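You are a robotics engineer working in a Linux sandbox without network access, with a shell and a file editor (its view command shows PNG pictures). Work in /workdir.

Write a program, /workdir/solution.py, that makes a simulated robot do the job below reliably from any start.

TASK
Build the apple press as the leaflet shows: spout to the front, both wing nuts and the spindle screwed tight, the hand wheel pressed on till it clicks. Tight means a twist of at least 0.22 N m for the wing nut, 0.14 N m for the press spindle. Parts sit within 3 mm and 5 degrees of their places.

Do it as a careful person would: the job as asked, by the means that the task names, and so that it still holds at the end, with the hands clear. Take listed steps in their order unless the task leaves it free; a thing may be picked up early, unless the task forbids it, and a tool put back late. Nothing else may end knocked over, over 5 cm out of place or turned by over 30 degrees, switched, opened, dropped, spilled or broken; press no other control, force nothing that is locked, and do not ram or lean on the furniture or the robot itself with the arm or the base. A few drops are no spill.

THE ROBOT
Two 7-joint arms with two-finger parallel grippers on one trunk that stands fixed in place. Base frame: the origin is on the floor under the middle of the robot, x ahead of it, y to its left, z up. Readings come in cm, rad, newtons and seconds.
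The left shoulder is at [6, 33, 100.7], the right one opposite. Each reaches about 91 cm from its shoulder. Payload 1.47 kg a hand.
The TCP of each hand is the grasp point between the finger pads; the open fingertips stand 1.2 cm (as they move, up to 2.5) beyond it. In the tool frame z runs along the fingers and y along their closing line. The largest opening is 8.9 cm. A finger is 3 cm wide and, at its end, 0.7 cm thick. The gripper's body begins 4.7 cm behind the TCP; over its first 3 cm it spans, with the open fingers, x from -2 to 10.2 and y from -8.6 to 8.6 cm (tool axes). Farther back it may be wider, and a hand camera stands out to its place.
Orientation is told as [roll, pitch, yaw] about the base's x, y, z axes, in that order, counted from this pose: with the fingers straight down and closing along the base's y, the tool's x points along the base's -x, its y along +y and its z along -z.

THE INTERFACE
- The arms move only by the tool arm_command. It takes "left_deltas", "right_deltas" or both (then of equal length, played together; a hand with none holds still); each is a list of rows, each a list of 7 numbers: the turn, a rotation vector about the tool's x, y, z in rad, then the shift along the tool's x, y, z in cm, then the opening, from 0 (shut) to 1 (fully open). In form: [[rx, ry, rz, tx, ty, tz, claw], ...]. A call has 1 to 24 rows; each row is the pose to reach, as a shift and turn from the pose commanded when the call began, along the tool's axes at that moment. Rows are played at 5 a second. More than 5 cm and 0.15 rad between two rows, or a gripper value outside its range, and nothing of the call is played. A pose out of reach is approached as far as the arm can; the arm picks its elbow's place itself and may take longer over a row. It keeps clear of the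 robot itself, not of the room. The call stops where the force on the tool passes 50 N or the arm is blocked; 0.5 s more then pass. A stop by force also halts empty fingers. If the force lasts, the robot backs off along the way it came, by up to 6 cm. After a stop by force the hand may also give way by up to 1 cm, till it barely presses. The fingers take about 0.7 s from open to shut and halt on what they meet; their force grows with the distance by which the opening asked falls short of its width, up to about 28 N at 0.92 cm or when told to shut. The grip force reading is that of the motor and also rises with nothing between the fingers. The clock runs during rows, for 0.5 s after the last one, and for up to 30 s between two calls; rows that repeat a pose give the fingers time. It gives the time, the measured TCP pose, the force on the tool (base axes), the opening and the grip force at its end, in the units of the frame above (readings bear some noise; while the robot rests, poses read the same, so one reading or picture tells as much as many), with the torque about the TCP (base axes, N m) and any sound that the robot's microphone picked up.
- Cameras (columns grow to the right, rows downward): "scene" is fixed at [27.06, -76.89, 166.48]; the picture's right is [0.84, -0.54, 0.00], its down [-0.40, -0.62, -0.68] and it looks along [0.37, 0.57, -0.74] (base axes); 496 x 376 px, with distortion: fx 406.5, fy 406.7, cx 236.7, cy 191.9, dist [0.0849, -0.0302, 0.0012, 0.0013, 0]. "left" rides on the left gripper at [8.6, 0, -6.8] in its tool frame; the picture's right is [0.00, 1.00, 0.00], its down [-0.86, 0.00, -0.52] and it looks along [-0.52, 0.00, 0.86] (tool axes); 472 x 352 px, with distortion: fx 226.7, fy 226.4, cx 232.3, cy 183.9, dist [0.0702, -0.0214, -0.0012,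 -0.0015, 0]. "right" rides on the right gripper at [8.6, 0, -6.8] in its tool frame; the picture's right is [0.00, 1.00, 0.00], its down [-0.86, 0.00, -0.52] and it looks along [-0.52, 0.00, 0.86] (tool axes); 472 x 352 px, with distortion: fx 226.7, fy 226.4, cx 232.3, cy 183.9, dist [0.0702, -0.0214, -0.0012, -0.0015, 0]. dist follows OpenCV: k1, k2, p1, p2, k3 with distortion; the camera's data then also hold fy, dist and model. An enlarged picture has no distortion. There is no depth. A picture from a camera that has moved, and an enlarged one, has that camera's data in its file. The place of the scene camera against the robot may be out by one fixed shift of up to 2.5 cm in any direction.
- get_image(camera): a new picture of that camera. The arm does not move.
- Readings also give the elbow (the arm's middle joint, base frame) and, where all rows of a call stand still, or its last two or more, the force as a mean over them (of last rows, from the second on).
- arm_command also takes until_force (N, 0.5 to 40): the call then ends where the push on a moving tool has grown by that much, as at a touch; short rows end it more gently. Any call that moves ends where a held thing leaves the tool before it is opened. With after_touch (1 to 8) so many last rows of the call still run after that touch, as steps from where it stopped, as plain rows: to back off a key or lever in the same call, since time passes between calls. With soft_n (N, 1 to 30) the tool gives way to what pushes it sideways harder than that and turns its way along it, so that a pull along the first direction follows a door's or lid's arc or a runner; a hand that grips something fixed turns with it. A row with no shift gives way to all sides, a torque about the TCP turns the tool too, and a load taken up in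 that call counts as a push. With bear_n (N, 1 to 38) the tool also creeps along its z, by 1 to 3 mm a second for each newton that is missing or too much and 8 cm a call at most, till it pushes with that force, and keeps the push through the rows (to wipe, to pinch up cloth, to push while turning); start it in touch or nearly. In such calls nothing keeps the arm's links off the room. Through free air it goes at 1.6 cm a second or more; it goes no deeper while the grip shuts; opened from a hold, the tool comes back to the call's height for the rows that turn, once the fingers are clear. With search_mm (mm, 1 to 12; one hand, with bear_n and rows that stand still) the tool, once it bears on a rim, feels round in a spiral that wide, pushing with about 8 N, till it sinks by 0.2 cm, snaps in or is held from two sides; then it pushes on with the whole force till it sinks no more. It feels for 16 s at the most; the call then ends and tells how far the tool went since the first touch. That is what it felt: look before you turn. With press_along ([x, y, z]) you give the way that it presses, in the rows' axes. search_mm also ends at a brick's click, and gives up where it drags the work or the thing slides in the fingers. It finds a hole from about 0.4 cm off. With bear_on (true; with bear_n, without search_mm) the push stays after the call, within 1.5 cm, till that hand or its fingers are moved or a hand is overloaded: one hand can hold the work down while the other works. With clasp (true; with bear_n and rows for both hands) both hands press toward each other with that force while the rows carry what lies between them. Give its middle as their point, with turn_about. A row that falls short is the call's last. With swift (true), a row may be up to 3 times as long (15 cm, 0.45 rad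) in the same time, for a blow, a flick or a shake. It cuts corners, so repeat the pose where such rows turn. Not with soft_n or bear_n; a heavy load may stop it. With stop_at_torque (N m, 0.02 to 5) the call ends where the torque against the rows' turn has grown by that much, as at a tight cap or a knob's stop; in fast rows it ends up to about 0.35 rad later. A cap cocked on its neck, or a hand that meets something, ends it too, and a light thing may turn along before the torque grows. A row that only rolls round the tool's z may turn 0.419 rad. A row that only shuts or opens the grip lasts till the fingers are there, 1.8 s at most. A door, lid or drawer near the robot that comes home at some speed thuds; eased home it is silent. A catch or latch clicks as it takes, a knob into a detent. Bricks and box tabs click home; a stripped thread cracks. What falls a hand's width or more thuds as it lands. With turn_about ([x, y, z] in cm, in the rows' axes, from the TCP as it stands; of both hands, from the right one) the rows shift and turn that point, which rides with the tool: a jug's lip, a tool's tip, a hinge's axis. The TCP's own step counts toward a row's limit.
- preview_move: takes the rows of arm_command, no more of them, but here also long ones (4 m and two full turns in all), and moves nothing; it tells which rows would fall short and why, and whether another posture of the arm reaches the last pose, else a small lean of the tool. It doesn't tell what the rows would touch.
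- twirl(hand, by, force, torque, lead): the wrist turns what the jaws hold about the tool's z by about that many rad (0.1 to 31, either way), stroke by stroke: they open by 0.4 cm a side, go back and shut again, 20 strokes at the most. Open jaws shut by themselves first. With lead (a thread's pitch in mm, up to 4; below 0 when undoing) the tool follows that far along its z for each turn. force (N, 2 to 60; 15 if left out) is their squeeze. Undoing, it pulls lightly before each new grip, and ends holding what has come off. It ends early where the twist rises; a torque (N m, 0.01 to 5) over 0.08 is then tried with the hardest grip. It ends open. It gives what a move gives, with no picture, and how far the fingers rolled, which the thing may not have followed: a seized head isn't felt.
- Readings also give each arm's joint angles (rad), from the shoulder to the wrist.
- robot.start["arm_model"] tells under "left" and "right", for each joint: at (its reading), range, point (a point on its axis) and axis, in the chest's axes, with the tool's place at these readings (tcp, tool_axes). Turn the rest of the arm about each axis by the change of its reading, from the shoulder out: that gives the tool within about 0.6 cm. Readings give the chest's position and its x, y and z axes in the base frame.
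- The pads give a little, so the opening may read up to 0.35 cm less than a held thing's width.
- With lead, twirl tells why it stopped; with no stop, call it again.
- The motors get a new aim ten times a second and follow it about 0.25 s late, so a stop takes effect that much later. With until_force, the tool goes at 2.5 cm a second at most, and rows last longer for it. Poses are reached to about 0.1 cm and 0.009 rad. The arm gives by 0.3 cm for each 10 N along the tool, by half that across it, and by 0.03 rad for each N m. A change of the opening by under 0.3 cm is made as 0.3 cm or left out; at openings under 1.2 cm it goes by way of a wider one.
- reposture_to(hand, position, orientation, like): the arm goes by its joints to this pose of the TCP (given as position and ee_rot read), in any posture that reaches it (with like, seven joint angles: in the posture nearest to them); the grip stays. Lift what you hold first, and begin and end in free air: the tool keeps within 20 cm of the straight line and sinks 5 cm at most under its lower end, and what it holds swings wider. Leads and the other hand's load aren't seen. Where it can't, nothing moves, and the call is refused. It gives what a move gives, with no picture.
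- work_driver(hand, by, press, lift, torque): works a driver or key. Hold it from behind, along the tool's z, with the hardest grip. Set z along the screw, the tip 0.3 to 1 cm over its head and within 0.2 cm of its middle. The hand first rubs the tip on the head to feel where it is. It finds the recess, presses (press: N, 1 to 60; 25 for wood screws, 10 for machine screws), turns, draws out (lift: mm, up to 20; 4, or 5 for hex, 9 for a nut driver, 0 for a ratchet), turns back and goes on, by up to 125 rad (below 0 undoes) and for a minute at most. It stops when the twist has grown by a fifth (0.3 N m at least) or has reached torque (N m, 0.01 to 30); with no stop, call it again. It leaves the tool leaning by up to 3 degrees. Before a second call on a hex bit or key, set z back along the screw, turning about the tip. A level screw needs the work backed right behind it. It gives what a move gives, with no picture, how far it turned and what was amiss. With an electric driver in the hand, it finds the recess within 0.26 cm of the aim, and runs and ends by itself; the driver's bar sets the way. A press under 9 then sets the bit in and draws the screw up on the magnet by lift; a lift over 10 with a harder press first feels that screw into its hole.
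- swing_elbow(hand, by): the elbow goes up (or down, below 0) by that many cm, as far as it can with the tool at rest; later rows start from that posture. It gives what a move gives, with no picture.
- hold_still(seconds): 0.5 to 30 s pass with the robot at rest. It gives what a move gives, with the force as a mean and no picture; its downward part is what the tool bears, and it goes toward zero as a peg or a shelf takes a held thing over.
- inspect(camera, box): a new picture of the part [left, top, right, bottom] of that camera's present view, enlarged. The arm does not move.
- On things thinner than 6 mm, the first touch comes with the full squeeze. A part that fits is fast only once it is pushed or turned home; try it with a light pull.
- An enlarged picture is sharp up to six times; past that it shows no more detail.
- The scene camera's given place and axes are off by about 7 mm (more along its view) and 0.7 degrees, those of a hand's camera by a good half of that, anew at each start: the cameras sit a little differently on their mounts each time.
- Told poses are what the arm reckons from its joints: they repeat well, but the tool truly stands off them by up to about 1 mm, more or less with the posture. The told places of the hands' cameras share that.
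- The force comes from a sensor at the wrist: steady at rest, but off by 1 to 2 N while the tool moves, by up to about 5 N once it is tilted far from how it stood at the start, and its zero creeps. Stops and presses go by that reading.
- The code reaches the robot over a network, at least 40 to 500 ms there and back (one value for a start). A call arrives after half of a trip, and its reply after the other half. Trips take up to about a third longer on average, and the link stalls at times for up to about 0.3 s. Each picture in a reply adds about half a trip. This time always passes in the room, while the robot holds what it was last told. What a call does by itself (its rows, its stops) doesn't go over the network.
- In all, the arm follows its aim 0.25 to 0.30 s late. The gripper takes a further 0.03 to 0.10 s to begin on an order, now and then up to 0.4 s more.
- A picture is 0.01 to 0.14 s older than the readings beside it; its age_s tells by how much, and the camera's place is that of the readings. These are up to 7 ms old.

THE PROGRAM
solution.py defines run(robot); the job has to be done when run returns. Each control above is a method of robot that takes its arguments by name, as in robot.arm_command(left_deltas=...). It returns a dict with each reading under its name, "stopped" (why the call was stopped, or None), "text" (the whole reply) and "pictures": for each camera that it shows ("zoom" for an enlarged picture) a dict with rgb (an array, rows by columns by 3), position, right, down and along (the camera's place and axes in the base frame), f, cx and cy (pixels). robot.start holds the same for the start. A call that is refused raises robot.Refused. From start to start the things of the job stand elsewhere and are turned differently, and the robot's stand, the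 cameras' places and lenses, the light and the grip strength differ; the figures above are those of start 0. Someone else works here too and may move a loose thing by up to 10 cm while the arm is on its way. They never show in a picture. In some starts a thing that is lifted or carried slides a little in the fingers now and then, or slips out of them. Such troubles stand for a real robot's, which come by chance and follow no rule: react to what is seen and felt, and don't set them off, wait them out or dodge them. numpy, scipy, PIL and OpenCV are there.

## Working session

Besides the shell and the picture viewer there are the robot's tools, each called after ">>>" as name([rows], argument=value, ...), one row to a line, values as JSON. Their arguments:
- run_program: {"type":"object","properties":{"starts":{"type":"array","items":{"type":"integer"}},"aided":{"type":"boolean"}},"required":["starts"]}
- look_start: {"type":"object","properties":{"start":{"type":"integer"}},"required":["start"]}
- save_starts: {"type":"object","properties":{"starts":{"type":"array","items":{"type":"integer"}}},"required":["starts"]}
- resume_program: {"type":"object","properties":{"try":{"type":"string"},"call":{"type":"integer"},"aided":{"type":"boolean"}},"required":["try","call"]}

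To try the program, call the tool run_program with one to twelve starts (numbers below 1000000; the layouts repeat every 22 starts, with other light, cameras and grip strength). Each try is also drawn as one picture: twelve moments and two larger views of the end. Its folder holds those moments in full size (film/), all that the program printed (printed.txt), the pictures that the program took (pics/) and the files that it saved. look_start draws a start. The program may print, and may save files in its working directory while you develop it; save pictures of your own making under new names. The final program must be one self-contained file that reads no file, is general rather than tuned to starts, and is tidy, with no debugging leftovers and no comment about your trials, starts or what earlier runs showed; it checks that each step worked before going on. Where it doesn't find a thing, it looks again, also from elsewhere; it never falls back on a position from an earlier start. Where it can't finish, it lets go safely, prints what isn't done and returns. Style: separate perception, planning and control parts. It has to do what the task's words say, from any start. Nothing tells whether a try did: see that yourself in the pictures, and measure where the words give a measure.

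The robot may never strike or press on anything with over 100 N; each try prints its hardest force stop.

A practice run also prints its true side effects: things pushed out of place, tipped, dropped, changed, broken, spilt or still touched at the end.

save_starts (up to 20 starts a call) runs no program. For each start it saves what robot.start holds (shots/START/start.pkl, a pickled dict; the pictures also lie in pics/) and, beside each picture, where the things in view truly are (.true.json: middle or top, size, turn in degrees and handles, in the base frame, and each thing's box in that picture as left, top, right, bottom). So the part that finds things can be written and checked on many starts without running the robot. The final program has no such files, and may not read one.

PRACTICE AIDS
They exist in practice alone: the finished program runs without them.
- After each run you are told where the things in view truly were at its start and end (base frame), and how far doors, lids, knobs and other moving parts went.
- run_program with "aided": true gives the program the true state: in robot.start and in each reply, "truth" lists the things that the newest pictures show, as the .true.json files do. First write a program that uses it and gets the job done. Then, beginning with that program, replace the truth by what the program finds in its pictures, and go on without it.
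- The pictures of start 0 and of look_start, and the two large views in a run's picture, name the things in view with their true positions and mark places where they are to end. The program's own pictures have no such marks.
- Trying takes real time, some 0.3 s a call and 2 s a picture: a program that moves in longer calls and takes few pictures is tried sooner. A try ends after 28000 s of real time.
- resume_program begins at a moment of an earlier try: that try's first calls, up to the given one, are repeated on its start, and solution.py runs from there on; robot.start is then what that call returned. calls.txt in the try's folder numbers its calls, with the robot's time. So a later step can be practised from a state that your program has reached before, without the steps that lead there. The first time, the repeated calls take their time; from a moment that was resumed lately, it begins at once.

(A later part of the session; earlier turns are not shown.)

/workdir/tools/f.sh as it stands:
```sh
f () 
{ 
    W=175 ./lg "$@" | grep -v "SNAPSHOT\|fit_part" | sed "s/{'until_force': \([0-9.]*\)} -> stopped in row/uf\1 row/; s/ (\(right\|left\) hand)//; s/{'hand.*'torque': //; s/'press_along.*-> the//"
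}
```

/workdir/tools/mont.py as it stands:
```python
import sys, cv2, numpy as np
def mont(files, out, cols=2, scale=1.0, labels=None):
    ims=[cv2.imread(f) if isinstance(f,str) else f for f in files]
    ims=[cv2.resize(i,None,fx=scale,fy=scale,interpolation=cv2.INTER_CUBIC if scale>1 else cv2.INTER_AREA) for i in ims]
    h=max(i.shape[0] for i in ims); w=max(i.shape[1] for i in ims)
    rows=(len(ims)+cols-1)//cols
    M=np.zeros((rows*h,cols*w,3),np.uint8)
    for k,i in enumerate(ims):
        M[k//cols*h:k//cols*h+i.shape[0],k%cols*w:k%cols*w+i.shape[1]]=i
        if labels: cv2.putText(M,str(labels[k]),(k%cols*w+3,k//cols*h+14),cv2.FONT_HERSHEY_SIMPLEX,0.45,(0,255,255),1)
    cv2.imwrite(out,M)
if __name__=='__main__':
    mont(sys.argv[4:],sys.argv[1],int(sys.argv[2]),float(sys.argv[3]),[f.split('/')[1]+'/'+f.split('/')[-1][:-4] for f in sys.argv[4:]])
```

```bash
cd /workdir && . tools/f.sh; f 031_start4 572 579 | head -8; ./fl 031_start4 559 567; f 031_start5 | grep -A45 "== first wing nut" | grep -A40 -m1 "lower nut" | cut -c1-150; cd runs/031_start4; python3 ../../tools/mont.py /workdir/v/m.jpg 4 0.66 o0560* o0563* o0566* o0571*
```

```text
[573] refit nut sup 0.42 n282 [0.073 -0.003 -0.] [-0. -0. 5.91] 
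[576] twirl 0.32} -> fingers rolled: 0.017 | strokes: 2 | stopped: the twist at the wrist rose to the torqu
[577] refit nut sup 0.69 n94 [-0.003 -0.001 -0.126] [0. 0. 0.6] 
[579] ===== second wing nut cpu 141
[579] routable nut c0.1 right w4.5 t0>0 [58.22 -32.35 73.99] y97.6 t0.0 -> [70.99 -27.77 90.65] y120.7 t0.0 base
[559] t1640.5 r twir -> [59.95 -9.23 93.57] [-0.009 0.005 -2.573] w6.71 F[0.8 0.0 0.0] T[0.01 0.11 0.01] g0.1
[561] t1642.7 r n3 [-0.009 -0.005 0.002 0.015 -0.001 0.104 0.756] -> [59.97 -9.23 93.48] [0.0 0.002 -2.581] w6.71 F[0.7 -0.3 0.1] T[0.07 0.09 0.01] g0.1
[562] t1667.7 r twir -> [59.61 -9.36 93.48] [-0.007 -0.002 -2.801] w1.79 F[0.8 -1.1 0.5] T[0.07 0.08 0.01] g27.2
[564] t1670.0 r n4 [-0.007 0.002 0.096 0.377 -0.015 -0.05 0.202] -> [60.02 -9.19 93.56] [-0.003 0.0 -2.894] w1.79 F[0.6 -0.9 0.0] T[0.08 0.08 0.01] g0.1
[565] t1696.9 r twir -> [59.96 -9.24 93.86] [0.002 -0.009 1.783] w5.5 F[1.0 -0.7 0.0] T[0.12 0.15 0.01] g0.0
[567] t1699.3 r n3 [0. 0. 0. 0. 0. 0. 0.777] -> [59.96 -9.24 93.86] [0.002 -0.009 1.783] w6.86 F[1.3 -0.5 -0.1] T[0.09 0.19 0.01] g0.0
[555] lower nut proud 0.01 [0.081 -0.005 0.009] [0.21 -0.6 -0.21] [-0.6 -0.3 0.6] [-0.02 0.04 0.05] 
[558] refit nut sup 0.87 n255 [-0.305 -0.045 0.] [-0. 0. -0.05] 
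[558] sight NOT SEEN nut
[567] refit nut sup 0.76 n298 [0.063 -0.032 0.] [-0. 0. -0.35] 
[569] refit nut sup 0.88 n291 [0.004 -0.007 -0.027] [0. -0. 0.33] 
[572] twirl 0.32} -> fingers rolled: 12.566 | strokes: 5
[573] refit nut sup 0.86 n288 [0. 0.019 0.064] [0. 0. 0.07] 
[575] twirl 0.32} -> fingers rolled: 12.566 | strokes: 5
[576] refit nut sup 0.88 n279 [-0.004 0.019 -0.139] [0. 0. 0.49] 
[578] twirl 0.32} -> fingers rolled: 12.566 | strokes: 5
[579] refit nut sup 0.82 n263 [-0.002 0.003 -0.01] [0. 0. -0.34] 
[581] twirl 0.32} -> fingers rolled: 1.553 | strokes: 3 | stopped: the grip shut on nothing
[582] refit nut sup 0.63 n134 [0.007 -0.081 0.011] [0. 0. -6.68] 
[584] twirl 0.32} -> fingers rolled: 0.017 | strokes: 1 | stopped: the grip shut on nothing
[585] refit nut sup 0.24 n92 [-0.081 -0.239 0.038] [0. 0. -2.12] 
[585] sight NOT SEEN nut
[587] TROUBLE Trouble('the nut is not tight on its seat') ['work_on:2705', 'work_on:2513', 'screw:2380']
[587] ===== first wing nut cpu 167
[590] refit nut sup 0.38 n283 [0.157 0.237 0.032] [0. -0. -9.11] 
[590] sight NOT SEEN nut
[590] TROUBLE Lost('the nut is not where it was') ['work_on:2705', 'work_on:2513', 'screw:2368', 'reach_for:2225']
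[599] refit base sup 0.67 n431 [0.095 -0.088 0.] [0. 0. -0.08] err [0.04 -0.03 0.11] yaw 0.4 
[603] refit nut sup 0.56 n228 [-0.057 0.197 0.] [-0. 0. 0.13] 
[603] ===== first wing nut cpu 169
[610] refit nut sup 0.36 n284 [-0.153 -0.162 -0.035] [-0. 0. 6.02] 
[610] TROUBLE Trouble('the nut stands otherwise than was planned for') ['work_on:2705', 'work_on:2513', 'screw:2368', 'reach_for:2228']
[610] ===== first wing nut cpu 169
[612] refit nut sup 0.37 n283 [0.011 -0.004 -0.034] [-0. -0. 1.1] 
[612] sight NOT SEEN nut
[612] TROUBLE Lost('the nut is not where it was') ['work_on:2705', 'work_on:2513', 'screw:2368', 'reach_for:2225']
[619] refit base sup 0.65 n431 [0.103 0.032 0.] [0. 0. 0.06] err [0.14 0. 0.11] yaw 0.5 
[623] refit nut sup 0.57 n228 [0.03 0.054 0.] [-0. 0. -0.62] 
[623] ===== first wing nut cpu 171
[625] refit nut sup 0.43 n283 [0.157 0.236 0.03] [-0. -0. 5.18] 
[628] twirl 0.32} -> fingers rolled: 0.175 | strokes: 2 | stopped: the twist at the wrist rose to the torqu
[629] refit nut sup 0.65 n93 [0.003 -0.003 -0.104] [0. 0. -0.31] 
[631] ===== second wing nut cpu 171
[631] routable nut c6.7 right w4.5 t30>28 [64.27 -31.04 74.95] y94.8 t90.0 -> [61.86 -30. 74.53] y90.0 t32.0 None
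[634] refit nut sup 0.90 n177 [-0.026 -0.006 0.] [-0. 0. -0.08] 
[638] grasp nut sup 0.85 n260 tool-frame [0.026 0.004 0.001] [-0.01 -0.03 0.28] w 4.61 
[642] grasp nut sup 0.88 n260 tool-frame [0.005 0.002 0.001] [-0. -0.04 0.07] w 4.61 Traceback (most recent call last):
  File "/workdir/runs/031_start4/../../tools/mont.py", line 13, in <module>
    mont(sys.argv[4:],sys.argv[1],int(sys.argv[2]),float(sys.argv[3]),[f.split('/')[1]+'/'+f.split('/')[-1][:-4] for f in sys.argv[4:]])
                                                                       ~~~~~~~~~~~~^^^
IndexError: list index out of range
```

View /workdir/v/m.jpg

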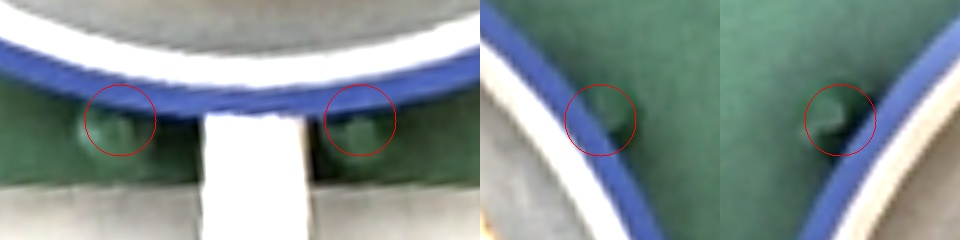

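```bash
cd /workdir; sed -i "s|\[f.split('/')\[1\]+'/'+f.split('/')\[-1\]\[:-4\] for f in sys.argv\[4:\]\]|['' for f in sys.argv[4:]]|" tools/mont.py; R=runs/031_start4; Q=runs/031_start5; python3 tools/mont.py v/m.jpg 4 0.66 $R/o0560* $R/o0563* $R/o0566* $R/o0571* $Q/o0558* $Q/o0579* $Q/o0582* $Q/o0590*; grep -h "twirl" runs/029*/log.txt runs/031*/log.txt | grep stopped | sed "s/.*'lead': //; s/the twist at the wrist rose to the//" | cut -c1-110
```

```text
1.25, 'torque': 0.32} -> fingers rolled: 0.349 | strokes: 2 | stopped:  torque asked for
1.25, 'torque': 0.32} -> fingers rolled: 0.175 | strokes: 2 | stopped:  torque asked for
1.75, 'torque': 0.21} -> fingers rolled: 12.217 | strokes: 7 | stopped:  torque asked for
1.25, 'torque': 0.32} -> fingers rolled: 0.349 | strokes: 2 | stopped:  torque asked for
1.25, 'torque': 0.32} -> fingers rolled: 0.349 | strokes: 2 | stopped:  torque asked for
1.25, 'torque': 0.32} -> fingers rolled: 0.175 | strokes: 2 | stopped:  torque asked for
1.25, 'torque': 0.32} -> fingers rolled: 1.693 | strokes: 3 | stopped: the grip shut on nothing
1.25, 'torque': 0.32} -> fingers rolled: 0.367 | strokes: 2 | stopped:  torque asked for
1.75, 'torque': 0.21} -> fingers rolled: 12.078 | strokes: 7 | stopped:  torque asked for
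1.25, 'torque': 0.32} -> fingers rolled: 1.082 | strokes: 2 | stopped: the grip shut on nothing
1.25, 'torque': 0.32} -> fingers rolled: 2.426 | strokes: 3 | stopped:  torque asked for
1.25, 'torque': 0.32} -> fingers rolled: 0.017 | strokes: 2 | stopped:  torque asked for
1.25, 'torque': 0.32} -> fingers rolled: 1.588 | strokes: 3 | stopped: the grip shut on nothing
1.25, 'torque': 0.32} -> fingers rolled: 0.541 | strokes: 2 | stopped:  torque asked for
1.75, 'torque': 0.21} -> fingers rolled: 12.217 | strokes: 7 | stopped:  torque asked for
1.25, 'torque': 0.32} -> fingers rolled: 1.553 | strokes: 3 | stopped: the grip shut on nothing
1.25, 'torque': 0.32} -> fingers rolled: 0.017 | strokes: 1 | stopped: the grip shut on nothing
1.25, 'torque': 0.32} -> fingers rolled: 0.175 | strokes: 2 | stopped:  torque asked for
1.25, 'torque': 0.32} -> fingers rolled: 0.175 | strokes: 2 | stopped:  torque asked for
1.75, 'torque': 0.21} -> fingers rolled: 11.659 | strokes: 6 | stopped:  torque asked for
1.25, 'torque': 0.32} -> fingers rolled: 0.175 | strokes: 2 | stopped:  torque asked for
1.25, 'torque': 0.32} -> fingers rolled: 0.297 | strokes: 2 | stopped:  torque asked for
1.25, 'torque': 0.32} -> fingers rolled: 0.175 | strokes: 2 | stopped:  torque asked for
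1.25, 'torque': 0.32} -> fingers rolled: 0.175 | strokes: 2 | stopped:  torque asked for
1.75, 'torque': 0.21} -> fingers rolled: 11.502 | strokes: 6 | stopped:  torque asked for
```

View /workdir/v/m.jpg

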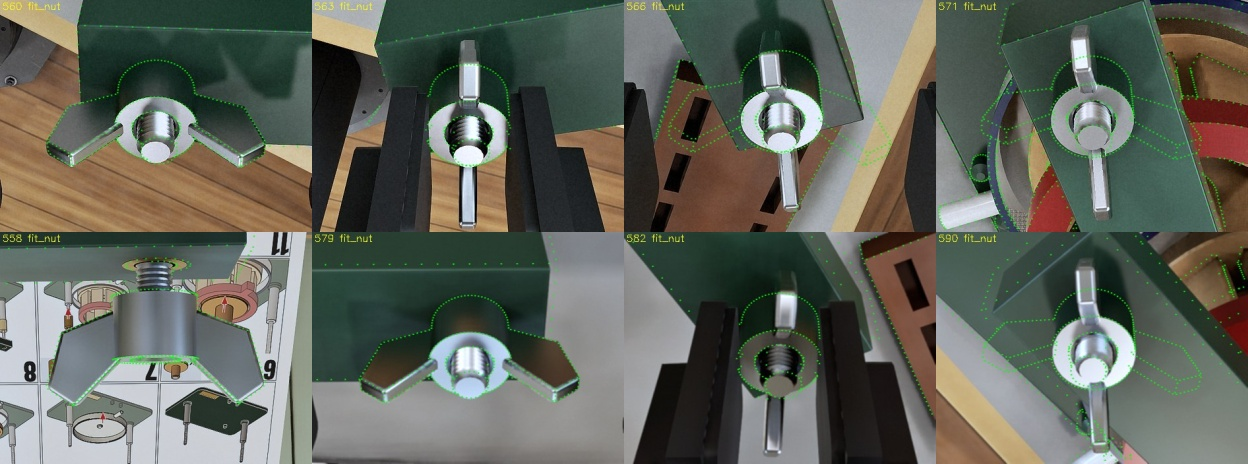

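```bash
cd /workdir && . tools/f.sh; f 031_start6 | grep -v "have " | sed -n '1,200p' | grep -v "refit\|grasp\|uf5\|lower\|routable\|=====\|twirl" | cut -c1-130 | head -40; grep "have \(spindle\|holder\|nut\|wheel\)" runs/031_start6/log.txt; ./tb 031_start6 6 | head -8
```

```text
[92] study spindle False [60.88 -33.75 74.6] y127.9 t81.0
[94] study nut True [56.44 -39.9 74.05] y90.2 t0.0
[96] study nut True [54.26 -30.26 74.05] y81.9 t0.0
[98] look_near spindle False
[100] look_near spindle False
[134] study spindle False [92.59 -13.49 74.6] y-11.5 t81.0
[136] look_near spindle False
[140] look_near spindle False
[166] study spindle False [92.1 -20.63 74.6] y91.5 t81.0
[168] look_near spindle False
[171] look_near spindle False
[280] compare pan [0.13 0.17] y-0.2 true [0.15 0.15]
[289] nudge pan right w0.5
[292] compare pan [-0.11 0.13] y-0.4 true [-0.06 0.09]
[301] nudge pan right w0.5
[304] compare pan [-0.06 -0.] y-0.0 true [0.02 -0.03]
[325] compare pan [-0.07 0.02] y-0.0 true [0.02 -0.03]; disc [-0.08 0.1] y-0.1 true [-0.08 0.12]
[521] uf8.0 row 14: TOUCH
[522] uf8.0 row 3: TOUCH
[523] TROUBLE Lost('the hoop could not be gripped') ['take:2250', 'grip:2242', 'reach_for:2232', 'back_off:2239']
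[528] study hoop True [72.28 -34.05 74.05] y90.8 t0.0
[528] look_near hoop True
[552] compare pan [-0.07 0.05] y-0.1 true [-0.08 -0.01]; disc [-0.1 0.12] y-0.1 true [-0.08 0.12]; hoop [-0.03 0.13] y0.7 true [0.
[576] compare pan [-0.07 0.04] y-0.2 true [-0.08 -0.01]; disc [-0.02 -0.02] y-0.8 true [-0.08 0.12]; hoop [-0.03 0.08] y0.6 true [
[202] have wheel [ 59.59 -55.14  74.05] y61.9 t0.0 
[202] have holder [ 63.92 -41.9   74.05] y0.1 t0.0 
[202] have nut [ 56.44 -39.9   74.05] y90.2 t0.0 
[202] have nut [ 54.26 -30.26  74.05] y81.9 t0.0 
[512] lower hoop proud 0.36 [0.069 0.026 0.355] [0.14 -0.08 -0.1] [-0.2 -0.7 -1.2] [0.12 -0.06 0.06] err [-0.03 0.12 0.02] yaw -1.1 (true tilt 3)
[515] refit hoop sup 0.93 n279 [0.141 -0.036 0.] [-0. -0. 0.42] err [-0.06 0.06 0.06] yaw -0.6 
[515] routable hoop c1.1 right w1.6 t0>0 [72.14 -34.04 74.05] y90.4 t0.0 -> [65.92 -12.29 82.43] y100.2 t0.0 disc
[519] refit hoop sup 0.80 n209 [0.028 -0.001 0.] [-0. -0. 0.09] err [-0.03 0.06 0.06] yaw -0.5 
[521] uf8.0 row 14: TOUCH
[522] uf8.0 row 3: TOUCH
[523] TROUBLE Lost('the hoop could not be gripped') ['take:2250', 'grip:2242', 'reach_for:2232', 'back_off:2239']
--
```

View /workdir/runs/031_start6/film.png

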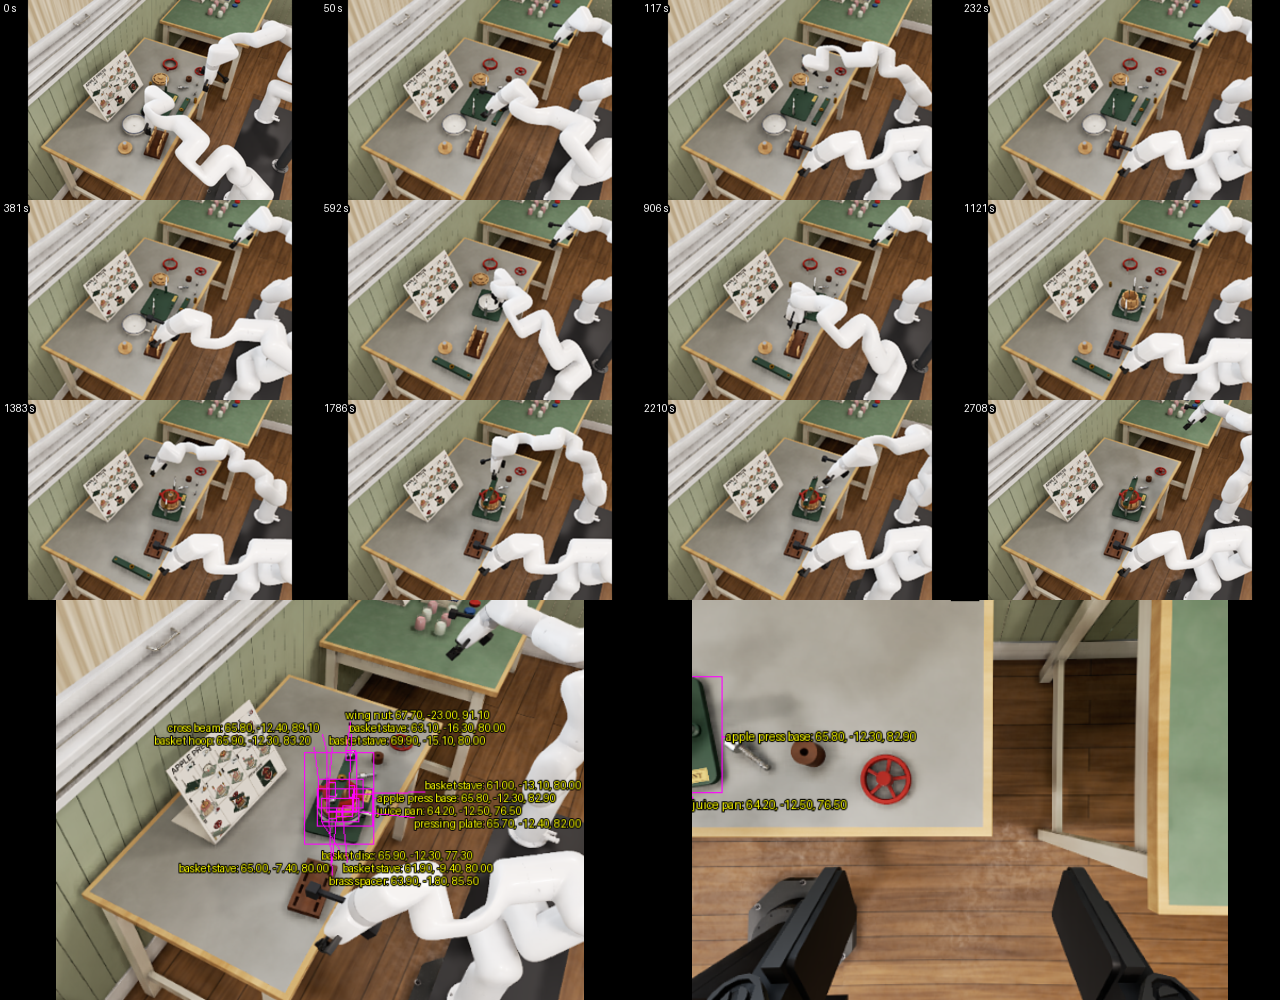

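```bash
cd /workdir && wc -l src/*.py && cat src/d_finding.py
```

```text
   259 src/a_geometry.py
   242 src/b_parts.py
   303 src/c_fitting.py
   258 src/d_finding.py
   107 src/e_kinematics.py
   580 src/f_planning.py
   207 src/g_control.py
   232 src/h_lookout.py
   210 src/i_handling.py
   171 src/j_assembly.py
  2569 total


# ======================================================================================
# Perception: finding the table and the things on it
# ======================================================================================

LEAST_MERIT = 0.48


@dataclass(eq=False)
class Thing:
    """A part, a rack or a holder; it moves along with its `host`."""
    kind: Kind
    pose: np.ndarray
    placed: bool = False
    host: "Thing" = None

    @property
    def body(self):
        return self.kind.shape, self.pose

    @property
    def middle(self):
        return apply(self.pose, self.kind.shape.middle)


def bodies(things, but=()):
    return [thing.body for thing in things if thing not in but]


def nearest_twin(kind, pose, other):
    """Of the poses that look the same as a pose, the one that is turned the least against another."""
    return min((pose @ twin for twin in kind.twins), key=lambda twin: gap(twin, other)[1])


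def white_balance(pictures):
    """Gains that turn the commonest near-grey colour of the pictures, the table's, into TABLE_GREY."""
    pixels = np.vstack([cv2.blur(np.asarray(p["rgb"], np.float32), (4, 4))[::4, ::4].reshape(-1, 3) for p in pictures])
    logs = np.log(pixels[pixels.min(1) > 50])
    hue, centre = logs - logs.mean(1, keepdims=True), np.zeros(3)
    for window in (0.25, 0.15, 0.08, 0.05, 0.05):
        near = np.linalg.norm(hue - centre, axis=1) < window
        centre = np.median(hue[near], axis=0)
    return TABLE_GREY / np.exp(centre + np.median(logs[near].mean(1)))


def table_outline(views, level):
    """The convex outline of the grey table top, as far as the views show it."""
    step, corner = 0.5, np.array([25.0, -110.0])
    cells = corner + step * np.stack(np.mgrid[:170, :400], -1)
    points = np.dstack([cells, np.full(cells.shape[:2], level)])
    grey = np.max([sample(v.tint("table"), v.project(points)) * v.covers(points) for v in views], axis=0)
    mask = cv2.morphologyEx((grey > 0.7).astype(np.uint8), cv2.MORPH_OPEN, np.ones((5, 5), np.uint8))
    _, labels, stats, _ = cv2.connectedComponentsWithStats(mask, connectivity=4)
    top = cells[labels == 1 + np.argmax(stats[1:, cv2.CC_STAT_AREA])].astype(np.float32)
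    return cv2.approxPolyDP(cv2.convexHull(top), 0.5, True)[:, 0].astype(float)


class Evidence:
    """What one view says for or against a kind of part, leaving aside the things that are known."""

    def __init__(self, view, kind, others):
        self.view, self.kind, self.others = view, kind, others
        self.known = view.grown(view.silhouettes(list(others) + view.riders), 0.4)
        self.tint = view.tint(kind.colour)
        self.fresh, self._bounds = self.tint * (1 - self.known), {}

    def bounds(self, step):
        if step not in self._bounds:
            self._bounds[step] = self.view.grown(self.fresh, step / 2), self.view.grown(self.fresh, -step / 2)
        return self._bounds[step]

    def scores(self, pose, offsets, step):
        """For shifts of a pose that are `step` apart, how well the colour and the edges agree."""
        view, (most, least) = self.view, self.bounds(step)
        faces, around = view.faces(self.kind, pose, limit=48), view.surround(self.kind.shape, pose, 0.35)
        if min(len(faces), len(around)) < 3:
            return np.zeros(len(offsets))
        colour = (sample(most, view.project(faces + offsets[:, None])).mean(1)
                  - sample(least, view.project(around + offsets[:, None])).mean(1))
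        scores, near = 0.5 * colour, colour >= 0.6 * colour.max()
        if colour.max() > 0.15:
            scores[near] += sweep(view, self.kind.shape, pose, offsets[near], step).mean(1)
        return scores

    def guesses(self, stance, period, cells, step):
        """Likely poses of a part that rests in a stance at one of the cells, as (score, pose)."""
        view, shape, found = self.view, self.kind.shape, []
        middle = apply(stance, shape.middle)
        stance = shift(-middle[0], -middle[1]) @ stance
        footprint = apply(stance, shape.points)[:, :2]
        radius = np.linalg.norm(footprint, axis=1).max()
        coloured = np.unique(np.floor(footprint[shape.colours == self.kind.colour] / 0.8), axis=0)
        cells = cells[view.covers(cells + UP * middle[2], 10)]
        window = 1 + 2 * int(radius / view.scale)
        share = sample(cv2.blur(self.bounds(step)[0], (window, window)), view.project(cells + UP * middle[2]))
        cells = cells[share > max(len(coloured) * 0.2 / (2 * radius) ** 2, 0.35 * share.max(initial=0))]
        tiles = np.floor(cells[:, :2] / max(12.0, 2 * radius)) @ (1, 1000)
        for tile in np.unique(tiles):
            spots = cells[tiles == tile]
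            centre, best = spots.mean(0), []
            for yaw in np.linspace(0, period, 1 + int(period * radius / (1.5 * step)), endpoint=False):
                pose = shift(*centre) @ turn(z=yaw) @ stance
                scores = self.scores(pose, spots - centre, step)
                best += [(scores[k], shift(*spots[k] - centre) @ pose) for k in np.argsort(-scores)[:40:2]]
            found += distinct(best, shape, 0.4 * radius, 6)
        return found

    def sharpen(self, pose, period, step):
        """The best pose on a finer grid round a guess."""
        middle, offsets = apply(pose, self.kind.shape.middle), lattice(step / 3, step, step, 0)
        yaws = np.arange(-3, 4) * 0.4 * step / self.kind.shape.extent if period else [0]
        poses = [about(middle, turn(z=yaw)) @ pose for yaw in yaws]
        scores = np.array([self.scores(p, offsets, step / 3) for p in poses])
        k, j = np.unravel_index(np.argmax(scores), scores.shape)
        return shift(*offsets[j]) @ poses[k]

    def colour(self, pose):
        """How much of the part's colour lies inside its outline, less how much lies just outside."""
        view = self.view
        faces, around = view.faces(self.kind, pose, self.others), view.surround(self.kind.shape, pose, 0.4)
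        inside = sample(view.grown(self.tint, 0.1), view.project(faces)).sum() / max(len(faces), 5)
        return inside - sample(self.fresh, view.project(around)).sum() / max(len(around), 5)


def merit(views, kind, found, others=()):
    """From 0 to 1, how well a fitted part agrees with the pictures in outline and colour."""
    colour = max((Evidence(view, kind, others).colour(found.pose) for view in views), default=0.0)
    return np.sqrt(found.support * max(colour, 0.0))


def distinct(scored, shape, distance, most=12):
    """The best of (score, pose, ...) entries, without those that lie where a better one does."""
    kept = []
    for entry in sorted(scored, key=lambda e: -e[0]):
        middle = apply(entry[1], shape.middle)
        if all(np.linalg.norm(middle - apply(k[1], shape.middle)) > distance for k in kept):
            kept.append(entry)
        if len(kept) == most:
            break
    return kept


def settle(views, kind, pose, reach, others):
    """Fits a part where it rests, trying all its turns about its own axis."""
    found = fit(views, kind.shape, pose, ON_LEVEL, reach, others)
    if kind.spins:
        scores = [sum((sweep(view, kind.shape, found.pose @ spin, np.zeros((1, 3)), 0.4, others, 2000) - 0.1).sum()
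                      for view in views[:2]) for spin in kind.spins]
        found = fit(views, kind.shape, found.pose @ kind.spins[np.argmax(scores)], ON_LEVEL, min(reach, 0.25), others)
    return found


def showing(views, point):
    """The views that show a point, the sharpest first."""
    return sorted((v for v in views if v.covers(point, 12)), key=lambda v: v.pixel_size(point))


def overlaps(shape, pose, others, depth=0.45):
    points = apply(pose, thinned(shape.points, 150))
    return any(np.linalg.norm(apply(at, other.middle) - apply(pose, shape.middle)) < other.extent + shape.extent
               and other.distance(apply(inv(at), points)).min() < -depth for other, at in others)


def search(views, kind, area, level, others, count=1):
    """Up to `count` parts of a kind that rest on the table within an area, as (merit, pose), the best first."""
    shape, step = kind.shape, float(np.clip(kind.shape.extent / 15, 0.16, 0.9))
    (x0, y0), (x1, y1) = area.outline.min(0) - 2, area.outline.max(0) + 2
    cells = np.stack(np.meshgrid(np.arange(x0, x1, step), np.arange(y0, y1, step), level), -1).reshape(-1, 3)
    cells = cells[area.distance(cells) < 2]
    sources, found, kept = [Evidence(view, kind, others) for view in views], [], []
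    for stance, period in kind.stances:
        scored = [(*guess, source) for source in sources for guess in source.guesses(stance, period, cells, step)]
        scored = [g for g in distinct(scored, shape, 0.3 * shape.extent) if not overlaps(shape, g[1], others, 1.0)]
        for score, pose, source in scored[:3 * count + 1]:
            if score > max(0.25, 0.6 * scored[0][0]):
                seen = showing(views, apply(pose, shape.middle))[:3]
                fitted = settle(seen, kind, source.sharpen(pose, period, step), step / 2.5, others)
                found.append((merit(seen, kind, fitted, others), fitted.pose))
        kept = []
        for value, pose in distinct(found, shape, 0.5 * shape.extent):
            if value > LEAST_MERIT and not overlaps(shape, pose, others + [(shape, p) for _, p in kept]):
                kept.append((value, pose))
        if kind.colour != "steel" and sum(value > 0.7 for value, _ in kept) >= count:
            break
    return kept[:count]


def sockets(kind, things):
    """Where racks and holders keep parts of this kind, as (host, pose)."""
    if kind.name == "stave":
        return [(thing, pose) for thing in things if thing.kind.name == "rack" for pose in rack_slots(thing.pose)]
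    if kind.name == "spindle":
        return [(thing, thing.pose @ shift(z=HOLDER_FLOOR)) for thing in things if thing.kind.name == "holder"]
    return []


def search_sockets(views, kind, things):
    """The parts of a kind that stand in their rack or holder, the surest first."""
    others, fellows, found = bodies(things), bodies(t for t in things if t.kind is kind), []
    free = [(host, pose) for host, pose in sockets(kind, things) if not overlaps(kind.shape, pose, fellows, 0.2)]
    for host, pose in free:
        seen = showing(views, apply(pose, kind.shape.middle))[:3]
        around = others + [(kind.shape, p) for _, p in free if p is not pose]
        fitted = settle(seen, kind, pose, 0.3, around)
        if gap(fitted.pose, pose)[0] < 0.8:
            found.append((merit(seen, kind, fitted, around), Thing(kind, fitted.pose, host=host)))
    return [thing for value, thing in sorted(found, key=lambda entry: -entry[0]) if value > LEAST_MERIT]


def find_parts(views, kind, area, level, things, count):
    """Up to `count` parts of a kind that are not among the known things, in their sockets or on the table."""
    found = search_sockets(views, kind, things)[:count]
    if len(found) < count:
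        found += [Thing(kind, pose) for _, pose in search(views, kind, area, level, bodies(things + found), count - len(found))]
    return found


def patch(point, radius):
    """The part of the table round a point."""
    return Solid("table", 0, 200, outline=polygon(radius, 8) + point[:2])


def track(views, shape, pose, spreads, reach, others, centre=None):
    """Fits a part that may be off sideways by `reach`: first by trying shifts and turns, then by its edges."""
    step = max(0.08, reach / 8)
    offsets, middle = lattice(step, reach, reach, 0), apply(pose, shape.middle if centre is None else centre)
    twists = np.arange(-4, 5) * reach / 4 if spreads[5, 5] > 0.1 else np.zeros(1)
    poses = [about(middle, turn(z=twist / max(shape.extent, 4))) @ pose for twist in twists]
    scores = np.array([sum(sweep(view, shape, p, offsets, step, others).mean(1) for view in views) for p in poses])
    scores -= 0.05 * len(views) * np.hypot(twists[:, None], np.linalg.norm(offsets, axis=1)) / reach
    k, j = np.unravel_index(np.argmax(scores), scores.shape)
    return max((fit(views, shape, start, spreads, 0.2, others, centre) for start in (pose, shift(*offsets[j]) @ poses[k])),
               key=lambda found: found.support)


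def fit_held(view, shape, pose, tool, others):
    """Fits a part that lies between the pads, where it can only slide along them and swing about their closing line.

    Of a part that is seen edge-on, so few edges tell of that, that only a slide straight down is reckoned with.
    """
    def telling(at):
        return support([view], shape, at, others, tool[:3, 1])

    centre = apply(inv(pose), tool[:3, 3] + tool[:3, 2])
    firm = fit([view], shape, pose, freedom((0.1, 0.03, 0.015), (0.006, 0.01, 0.03), tool), 0.2, others, centre)
    share, count = telling(firm.pose)
    if count < 35:
        sunk = max(shifted(firm.pose, -np.arange(0.4, 1.9, 0.05)[:, None] * UP), key=telling)
        return Fit(sunk, *support([view], shape, sunk, others)) if telling(sunk)[0] > max(0.55, share + 0.3) else firm
    offsets = lattice(0.12, 1.0, 0, 1.5) @ tool[:3, :3].T
    swung = [about(apply(pose, centre), turn(*angle * tool[:3, 1])) @ pose for angle in np.arange(-8, 9) * 2.5 * DEG]
    scores = np.array([sweep(view, shape, p, offsets, 0.12, others, 100).mean(1) for p in swung])
    k, j = np.unravel_index(np.argmax(scores), scores.shape)
    free = freedom((0.5, 0.04, 0.5), (0.01, 0.1, 0.05), tool)
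    slid = max((fit([view], shape, start, free, 0.2, others, centre) for start in (firm.pose, shift(*offsets[j]) @ swung[k])),
               key=lambda found: found.support)
    return slid if slid.support > firm.support + 0.08 else firm
```

```bash
cd /workdir && cat src/h_lookout.py
```

```text
# ======================================================================================
# Control: looking about
# ======================================================================================

FINGER_SHOTS = ((0.2, (130, 190, 340, 346)), (0.55, (100, 150, 370, 352)), (1.0, (45, 72, 425, 352)))
FINGER_STATIONS = {"right": -58, "left": 32}
STATIONS = (("left", 47), ("left", 21), ("right", -6), ("right", -33), ("right", -60))
OVERVIEW, TILES = (70, 0, 400, 246), ((138, 95, 326, 235), (138, 0, 326, 140))


def corners_of(thing):
    return apply(thing.pose, np.vstack([solid.corners for solid in thing.kind.shape.solids]))


def ball(point, radius):
    return point + radius * np.vstack([np.eye(3), -np.eye(3)])


class Lookout:
    """Takes pictures with the hands' cameras and keeps the scene up to date."""

    def __init__(self, mover):
        self.mover, self.scene, self.planner, self.hands = mover, mover.scene, mover.planner, mover.hands

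    def survey(self, shifted_by=(0, 0)):
        """Pictures of the whole table, as (hand, picture, tool pose, box)."""
        shots = []
        for name, y in STATIONS:
            hand = self.hands[name]
            self.mover.travel(hand, outward(53 + shifted_by[0], y + shifted_by[1], 112, 31 * DEG), opening=FULL_OPENING)
            shots += [(hand, hand.picture(box), hand.pose, box) for box in (OVERVIEW,) + TILES]
        return shots

    @staticmethod
    def views_for(kind, shots):
        """Large parts are looked for in the overviews, small ones in the enlarged tiles."""
        small = kind.shape.extent < 4.5 and kind.name != "stave"
        return [hand.view_of(picture, tool, FULL_OPENING) for hand, picture, tool, box in shots if (box in TILES) == small]

    def shoot_fingers(self, hand):
        self.mover.travel(hand, outward(70, FINGER_STATIONS[hand.name], 104, 50 * DEG))
        shots = []
        for claw, box in FINGER_SHOTS:
            hand.open_to(claw * FULL_OPENING)
            hand.call("hold_still", seconds=0.6)
            shots.append((hand.picture(box), hand.width))
        return finger_views(shots)

    def sides_of(self, hand, thing, count):
        """Viewpoints on a thing that differ as much as possible."""
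        options = [o for o in self.planner.viewpoints(hand.name, thing.middle, 36, hand.balls) if o[0] < 2.6]
        chosen = options[:1]
        while len(chosen) < min(count, len(options)):
            chosen.append(max(options, key=lambda o: min(gap(o[2], c[2])[1] + 0.02 * gap(o[2], c[2])[0] for c in chosen)))
        return sorted(chosen, key=lambda option: option[3][6]), len(options)

    def calibrate(self, hand, fingers, targets):
        """Finds how the camera sits on the hand, from its fingers and from a part seen from several sides."""
        (sides, _), thing = max(((self.sides_of(hand, thing, 5), thing) for thing in targets), key=lambda e: e[0][1])
        shape, sights = thing.kind.shape, []
        for _, _, pose, joints in sides:
            self.mover.travel(hand, pose, joints)
            view = hand.look(corners_of(thing), 3.0)
            found = track([view], shape, thing.pose, ON_LEVEL, 1.5, ())
            if found.support > 0.45:
                sights.append((view, hand.pose, shape))
                thing.pose = found.pose
        for _ in range(2):
            hand.mount, thing.pose, _ = adjust_mount(hand.mount, fingers, sights, thing.pose)
        return thing.pose[2, 3]

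    def get_bearings(self):
        """Calibrates the cameras and finds the table and all that stands on it."""
        scene = self.scene
        fingers = {hand: self.shoot_fingers(hand) for hand in self.hands.values()}
        shots = self.survey()
        for hand, views in fingers.items():
            hand.mount = adjust_mount(rough_mount(views), views)[0]
            hand.balance = white_balance([picture for owner, picture, _, box in shots if owner is hand and box == OVERVIEW])
        scene.table = Solid("table", 0, 200, outline=table_outline(self.views_for(KINDS["base"], shots), scene.level))
        self.read_survey(shots, ("base", "pan", "disc"))
        targets = scene.of("pan") + scene.of("disc")
        if targets:
            scene.level = float(np.mean([self.calibrate(hand, views, targets) for hand, views in fingers.items()]))
        scene.things.clear()
        self.read_survey(shots, KINDS)
        for thing in [thing for thing in scene.things if thing.kind.colour == "steel"]:
            self.study(thing)
        for kind in KINDS.values():
            holders = scene.of("holder") if kind.name == "spindle" else []
            with contextlib.suppress(Trouble):
                self.find(kind, holders[0].middle if holders else None)

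    def read_survey(self, shots, names):
        """Adds the parts that a survey shows and that are not yet known."""
        scene = self.scene
        for kind in (KINDS[name] for name in names):
            if missing := scene.lacks(kind):
                scene.things += find_parts(self.views_for(kind, shots), kind, scene.table, scene.level,
                                           scene.things + scene.decoys, missing)

    def visit(self, point, distance, hand=None, avoid=()):
        """Brings a camera over a point, and gives its hand; `avoid` lists tool poses that were tried before."""
        options = [(cost + 0.01 * gap(h.pose, pose)[0] + 0.3 * gap(h.pose, pose)[1] + 2.0 * (hand not in (None, h))
                    + sum(2 * ramp(gap(tried, pose)[1], 1.5, 0) for tried in avoid), h, pose, joints)
                   for h in self.hands.values() for reach in (distance, distance + 8)
                   for cost, _, pose, joints in self.planner.viewpoints(h.name, point, reach, hand_with(FULL_OPENING))]
        if not options:
            raise Trouble("no viewpoint")
        _, hand, pose, joints = min(options, key=lambda option: option[0])
        self.mover.travel(hand, pose, joints, FULL_OPENING)
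        return hand

    def study(self, thing):
        """Takes a close look at a doubtful part; it is struck from the scene if it turns out to be none."""
        scene, point = self.scene, thing.middle
        view = self.visit(point, 28).look(ball(point, thing.kind.shape.extent + 2))
        scene.things.remove(thing)
        found = find_parts([view], thing.kind, patch(point, 1.5), scene.level, scene.things, 1)
        scene.things += found
        scene.decoys += [] if found else [thing]
        return bool(found)

    def look_near(self, kind, point, radius, tried):
        """Looks for one part of a kind round a point, from a side that was not yet tried."""
        scene = self.scene
        hand = self.visit(point, 38, avoid=tried)
        tried.append(hand.pose)
        view = hand.look(ball(point, radius + kind.shape.extent))
        found = find_parts([view], kind, patch(point, radius), scene.level, scene.things + scene.decoys, 1)
        scene.things += found
        return bool(found) and self.study(found[0])

    def find(self, kind, near=None):
        """Finds the missing parts of a kind: first near a point, then all over the table."""
        scene, tried = self.scene, []
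        for shifted_by in ((0, 0), (4, 8), (-3, -8)):
            for _ in range(2):
                if near is not None and scene.lacks(kind):
                    self.look_near(kind, near * (1, 1, 0) + scene.level * UP, 12, tried)
            if not scene.lacks(kind):
                return
            known = list(scene.things)
            self.read_survey(self.survey(shifted_by), [kind.name])
            for thing in [thing for thing in scene.things if thing not in known]:
                self.study(thing)
        if scene.lacks(kind):
            raise Trouble("a %s is missing" % kind.name)

    def refit(self, hand, thing, spreads, reach):
        """Fits a thing anew in a fresh picture from where the hand is."""
        view = hand.look(corners_of(thing))
        return view, track([view], thing.kind.shape, thing.pose, spreads, reach, bodies(self.scene.things, [thing]))

    def sight(self, hand, thing, spreads=ON_LEVEL, reach=0.6):
        """Brings a thing's pose up to date, and tells whether it is still there."""
        scene, others = self.scene, bodies(self.scene.things, [thing])
        view, found = self.refit(hand, thing, spreads, reach)
        value, pose = max(merit([view], thing.kind, found, others), 1.2 * found.support * bool(scene.guests(thing))), found.pose
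        if value < 0.68 and thing.host is None and len(thing.kind.stances) > 1:
            for rival, other_pose in search([view], thing.kind, patch(thing.middle, 1.0), scene.level, others):
                if rival > value + 0.06:
                    value, pose = rival, other_pose
        if value >= LEAST_MERIT:
            scene.move(thing, pose)
        return value >= LEAST_MERIT

    def confirm(self, thing, spreads=ON_LEVEL):
        """Tells whether a thing is where it is thought to be, by a look from one good viewpoint or two."""
        tried = []
        for _ in range(2):
            hand = self.visit(thing.middle, 24 + thing.kind.shape.extent, avoid=tried)
            tried.append(hand.pose)
            if self.sight(hand, thing, spreads, 1.0):
                return True
        return False

    def compare(self, base, things):
        """Measures where parts stand on the base, in a picture whose camera is placed by the base itself."""
        scene, shape = self.scene, base.kind.shape
        view, found = self.refit(self.visit(base.pose[:3, 3] + 4 * UP, 36), base, ON_LEVEL, 0.8)
        found = fit([view], shape, found.pose, NEAR_UPRIGHT, 0.2, bodies(scene.things, [base]))
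        if found.support < 0.4:
            raise Lost(base)
        view.place(base.pose @ inv(found.pose) @ view.pose)
        for thing in things:
            found = track([view], thing.kind.shape, thing.pose, ON_LEVEL, 0.5, bodies(scene.things, [thing]))
            if found.support > 0.45 and found.count > 60:
                scene.move(thing, found.pose)

    def relocate(self, thing):
        """Looks for a thing that has gone, and takes what stood in it along to where it is now."""
        scene, company = self.scene, [thing] + self.scene.guests(thing)
        known = scene.things[:] = [other for other in scene.things if other not in company]
        try:
            self.find(thing.kind, thing.middle)
        except Trouble:
            scene.things += company if thing.placed or not thing.kind.sites else []
            raise
        if len(company) > 1 or thing.kind.name == "base":
            found = next(other for other in scene.of(thing.kind.name) if other not in known)
            scene.things[:] = known + company
            scene.move(thing, nearest_twin(thing.kind, found.pose, thing.pose))

    def recover(self, thing):
        """Finds out what has become of a thing that was not where it was expected."""
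        root = thing
        while root.host:
            root = root.host
        for suspect in dict.fromkeys([root, thing]):
            loose = suspect.kind.sites and not (suspect.host or suspect.placed)
            if loose or not self.confirm(suspect):
                self.relocate(suspect)

    def check_host(self, hand, host, spreads):
        """Measures, past the load, where the thing stands that is to receive it."""
        _, found = self.refit(hand, host, spreads, 0.6)
        if found.support < 0.35:
            raise Lost(host)
        self.scene.move(host, found.pose)

    def check_grasp(self, hand):
        """Measures how the load lies in the hand."""
        load = hand.load
        view = hand.look(corners_of(load))
        found = fit_held(view, load.kind.shape, load.pose, hand.pose, bodies(self.scene.things, [load]))
        if found.support < 0.3:
            raise Lost(load, "has shifted in the hand")
        hand.grasp, load.pose = inv(hand.pose) @ found.pose, found.pose
        return found
```

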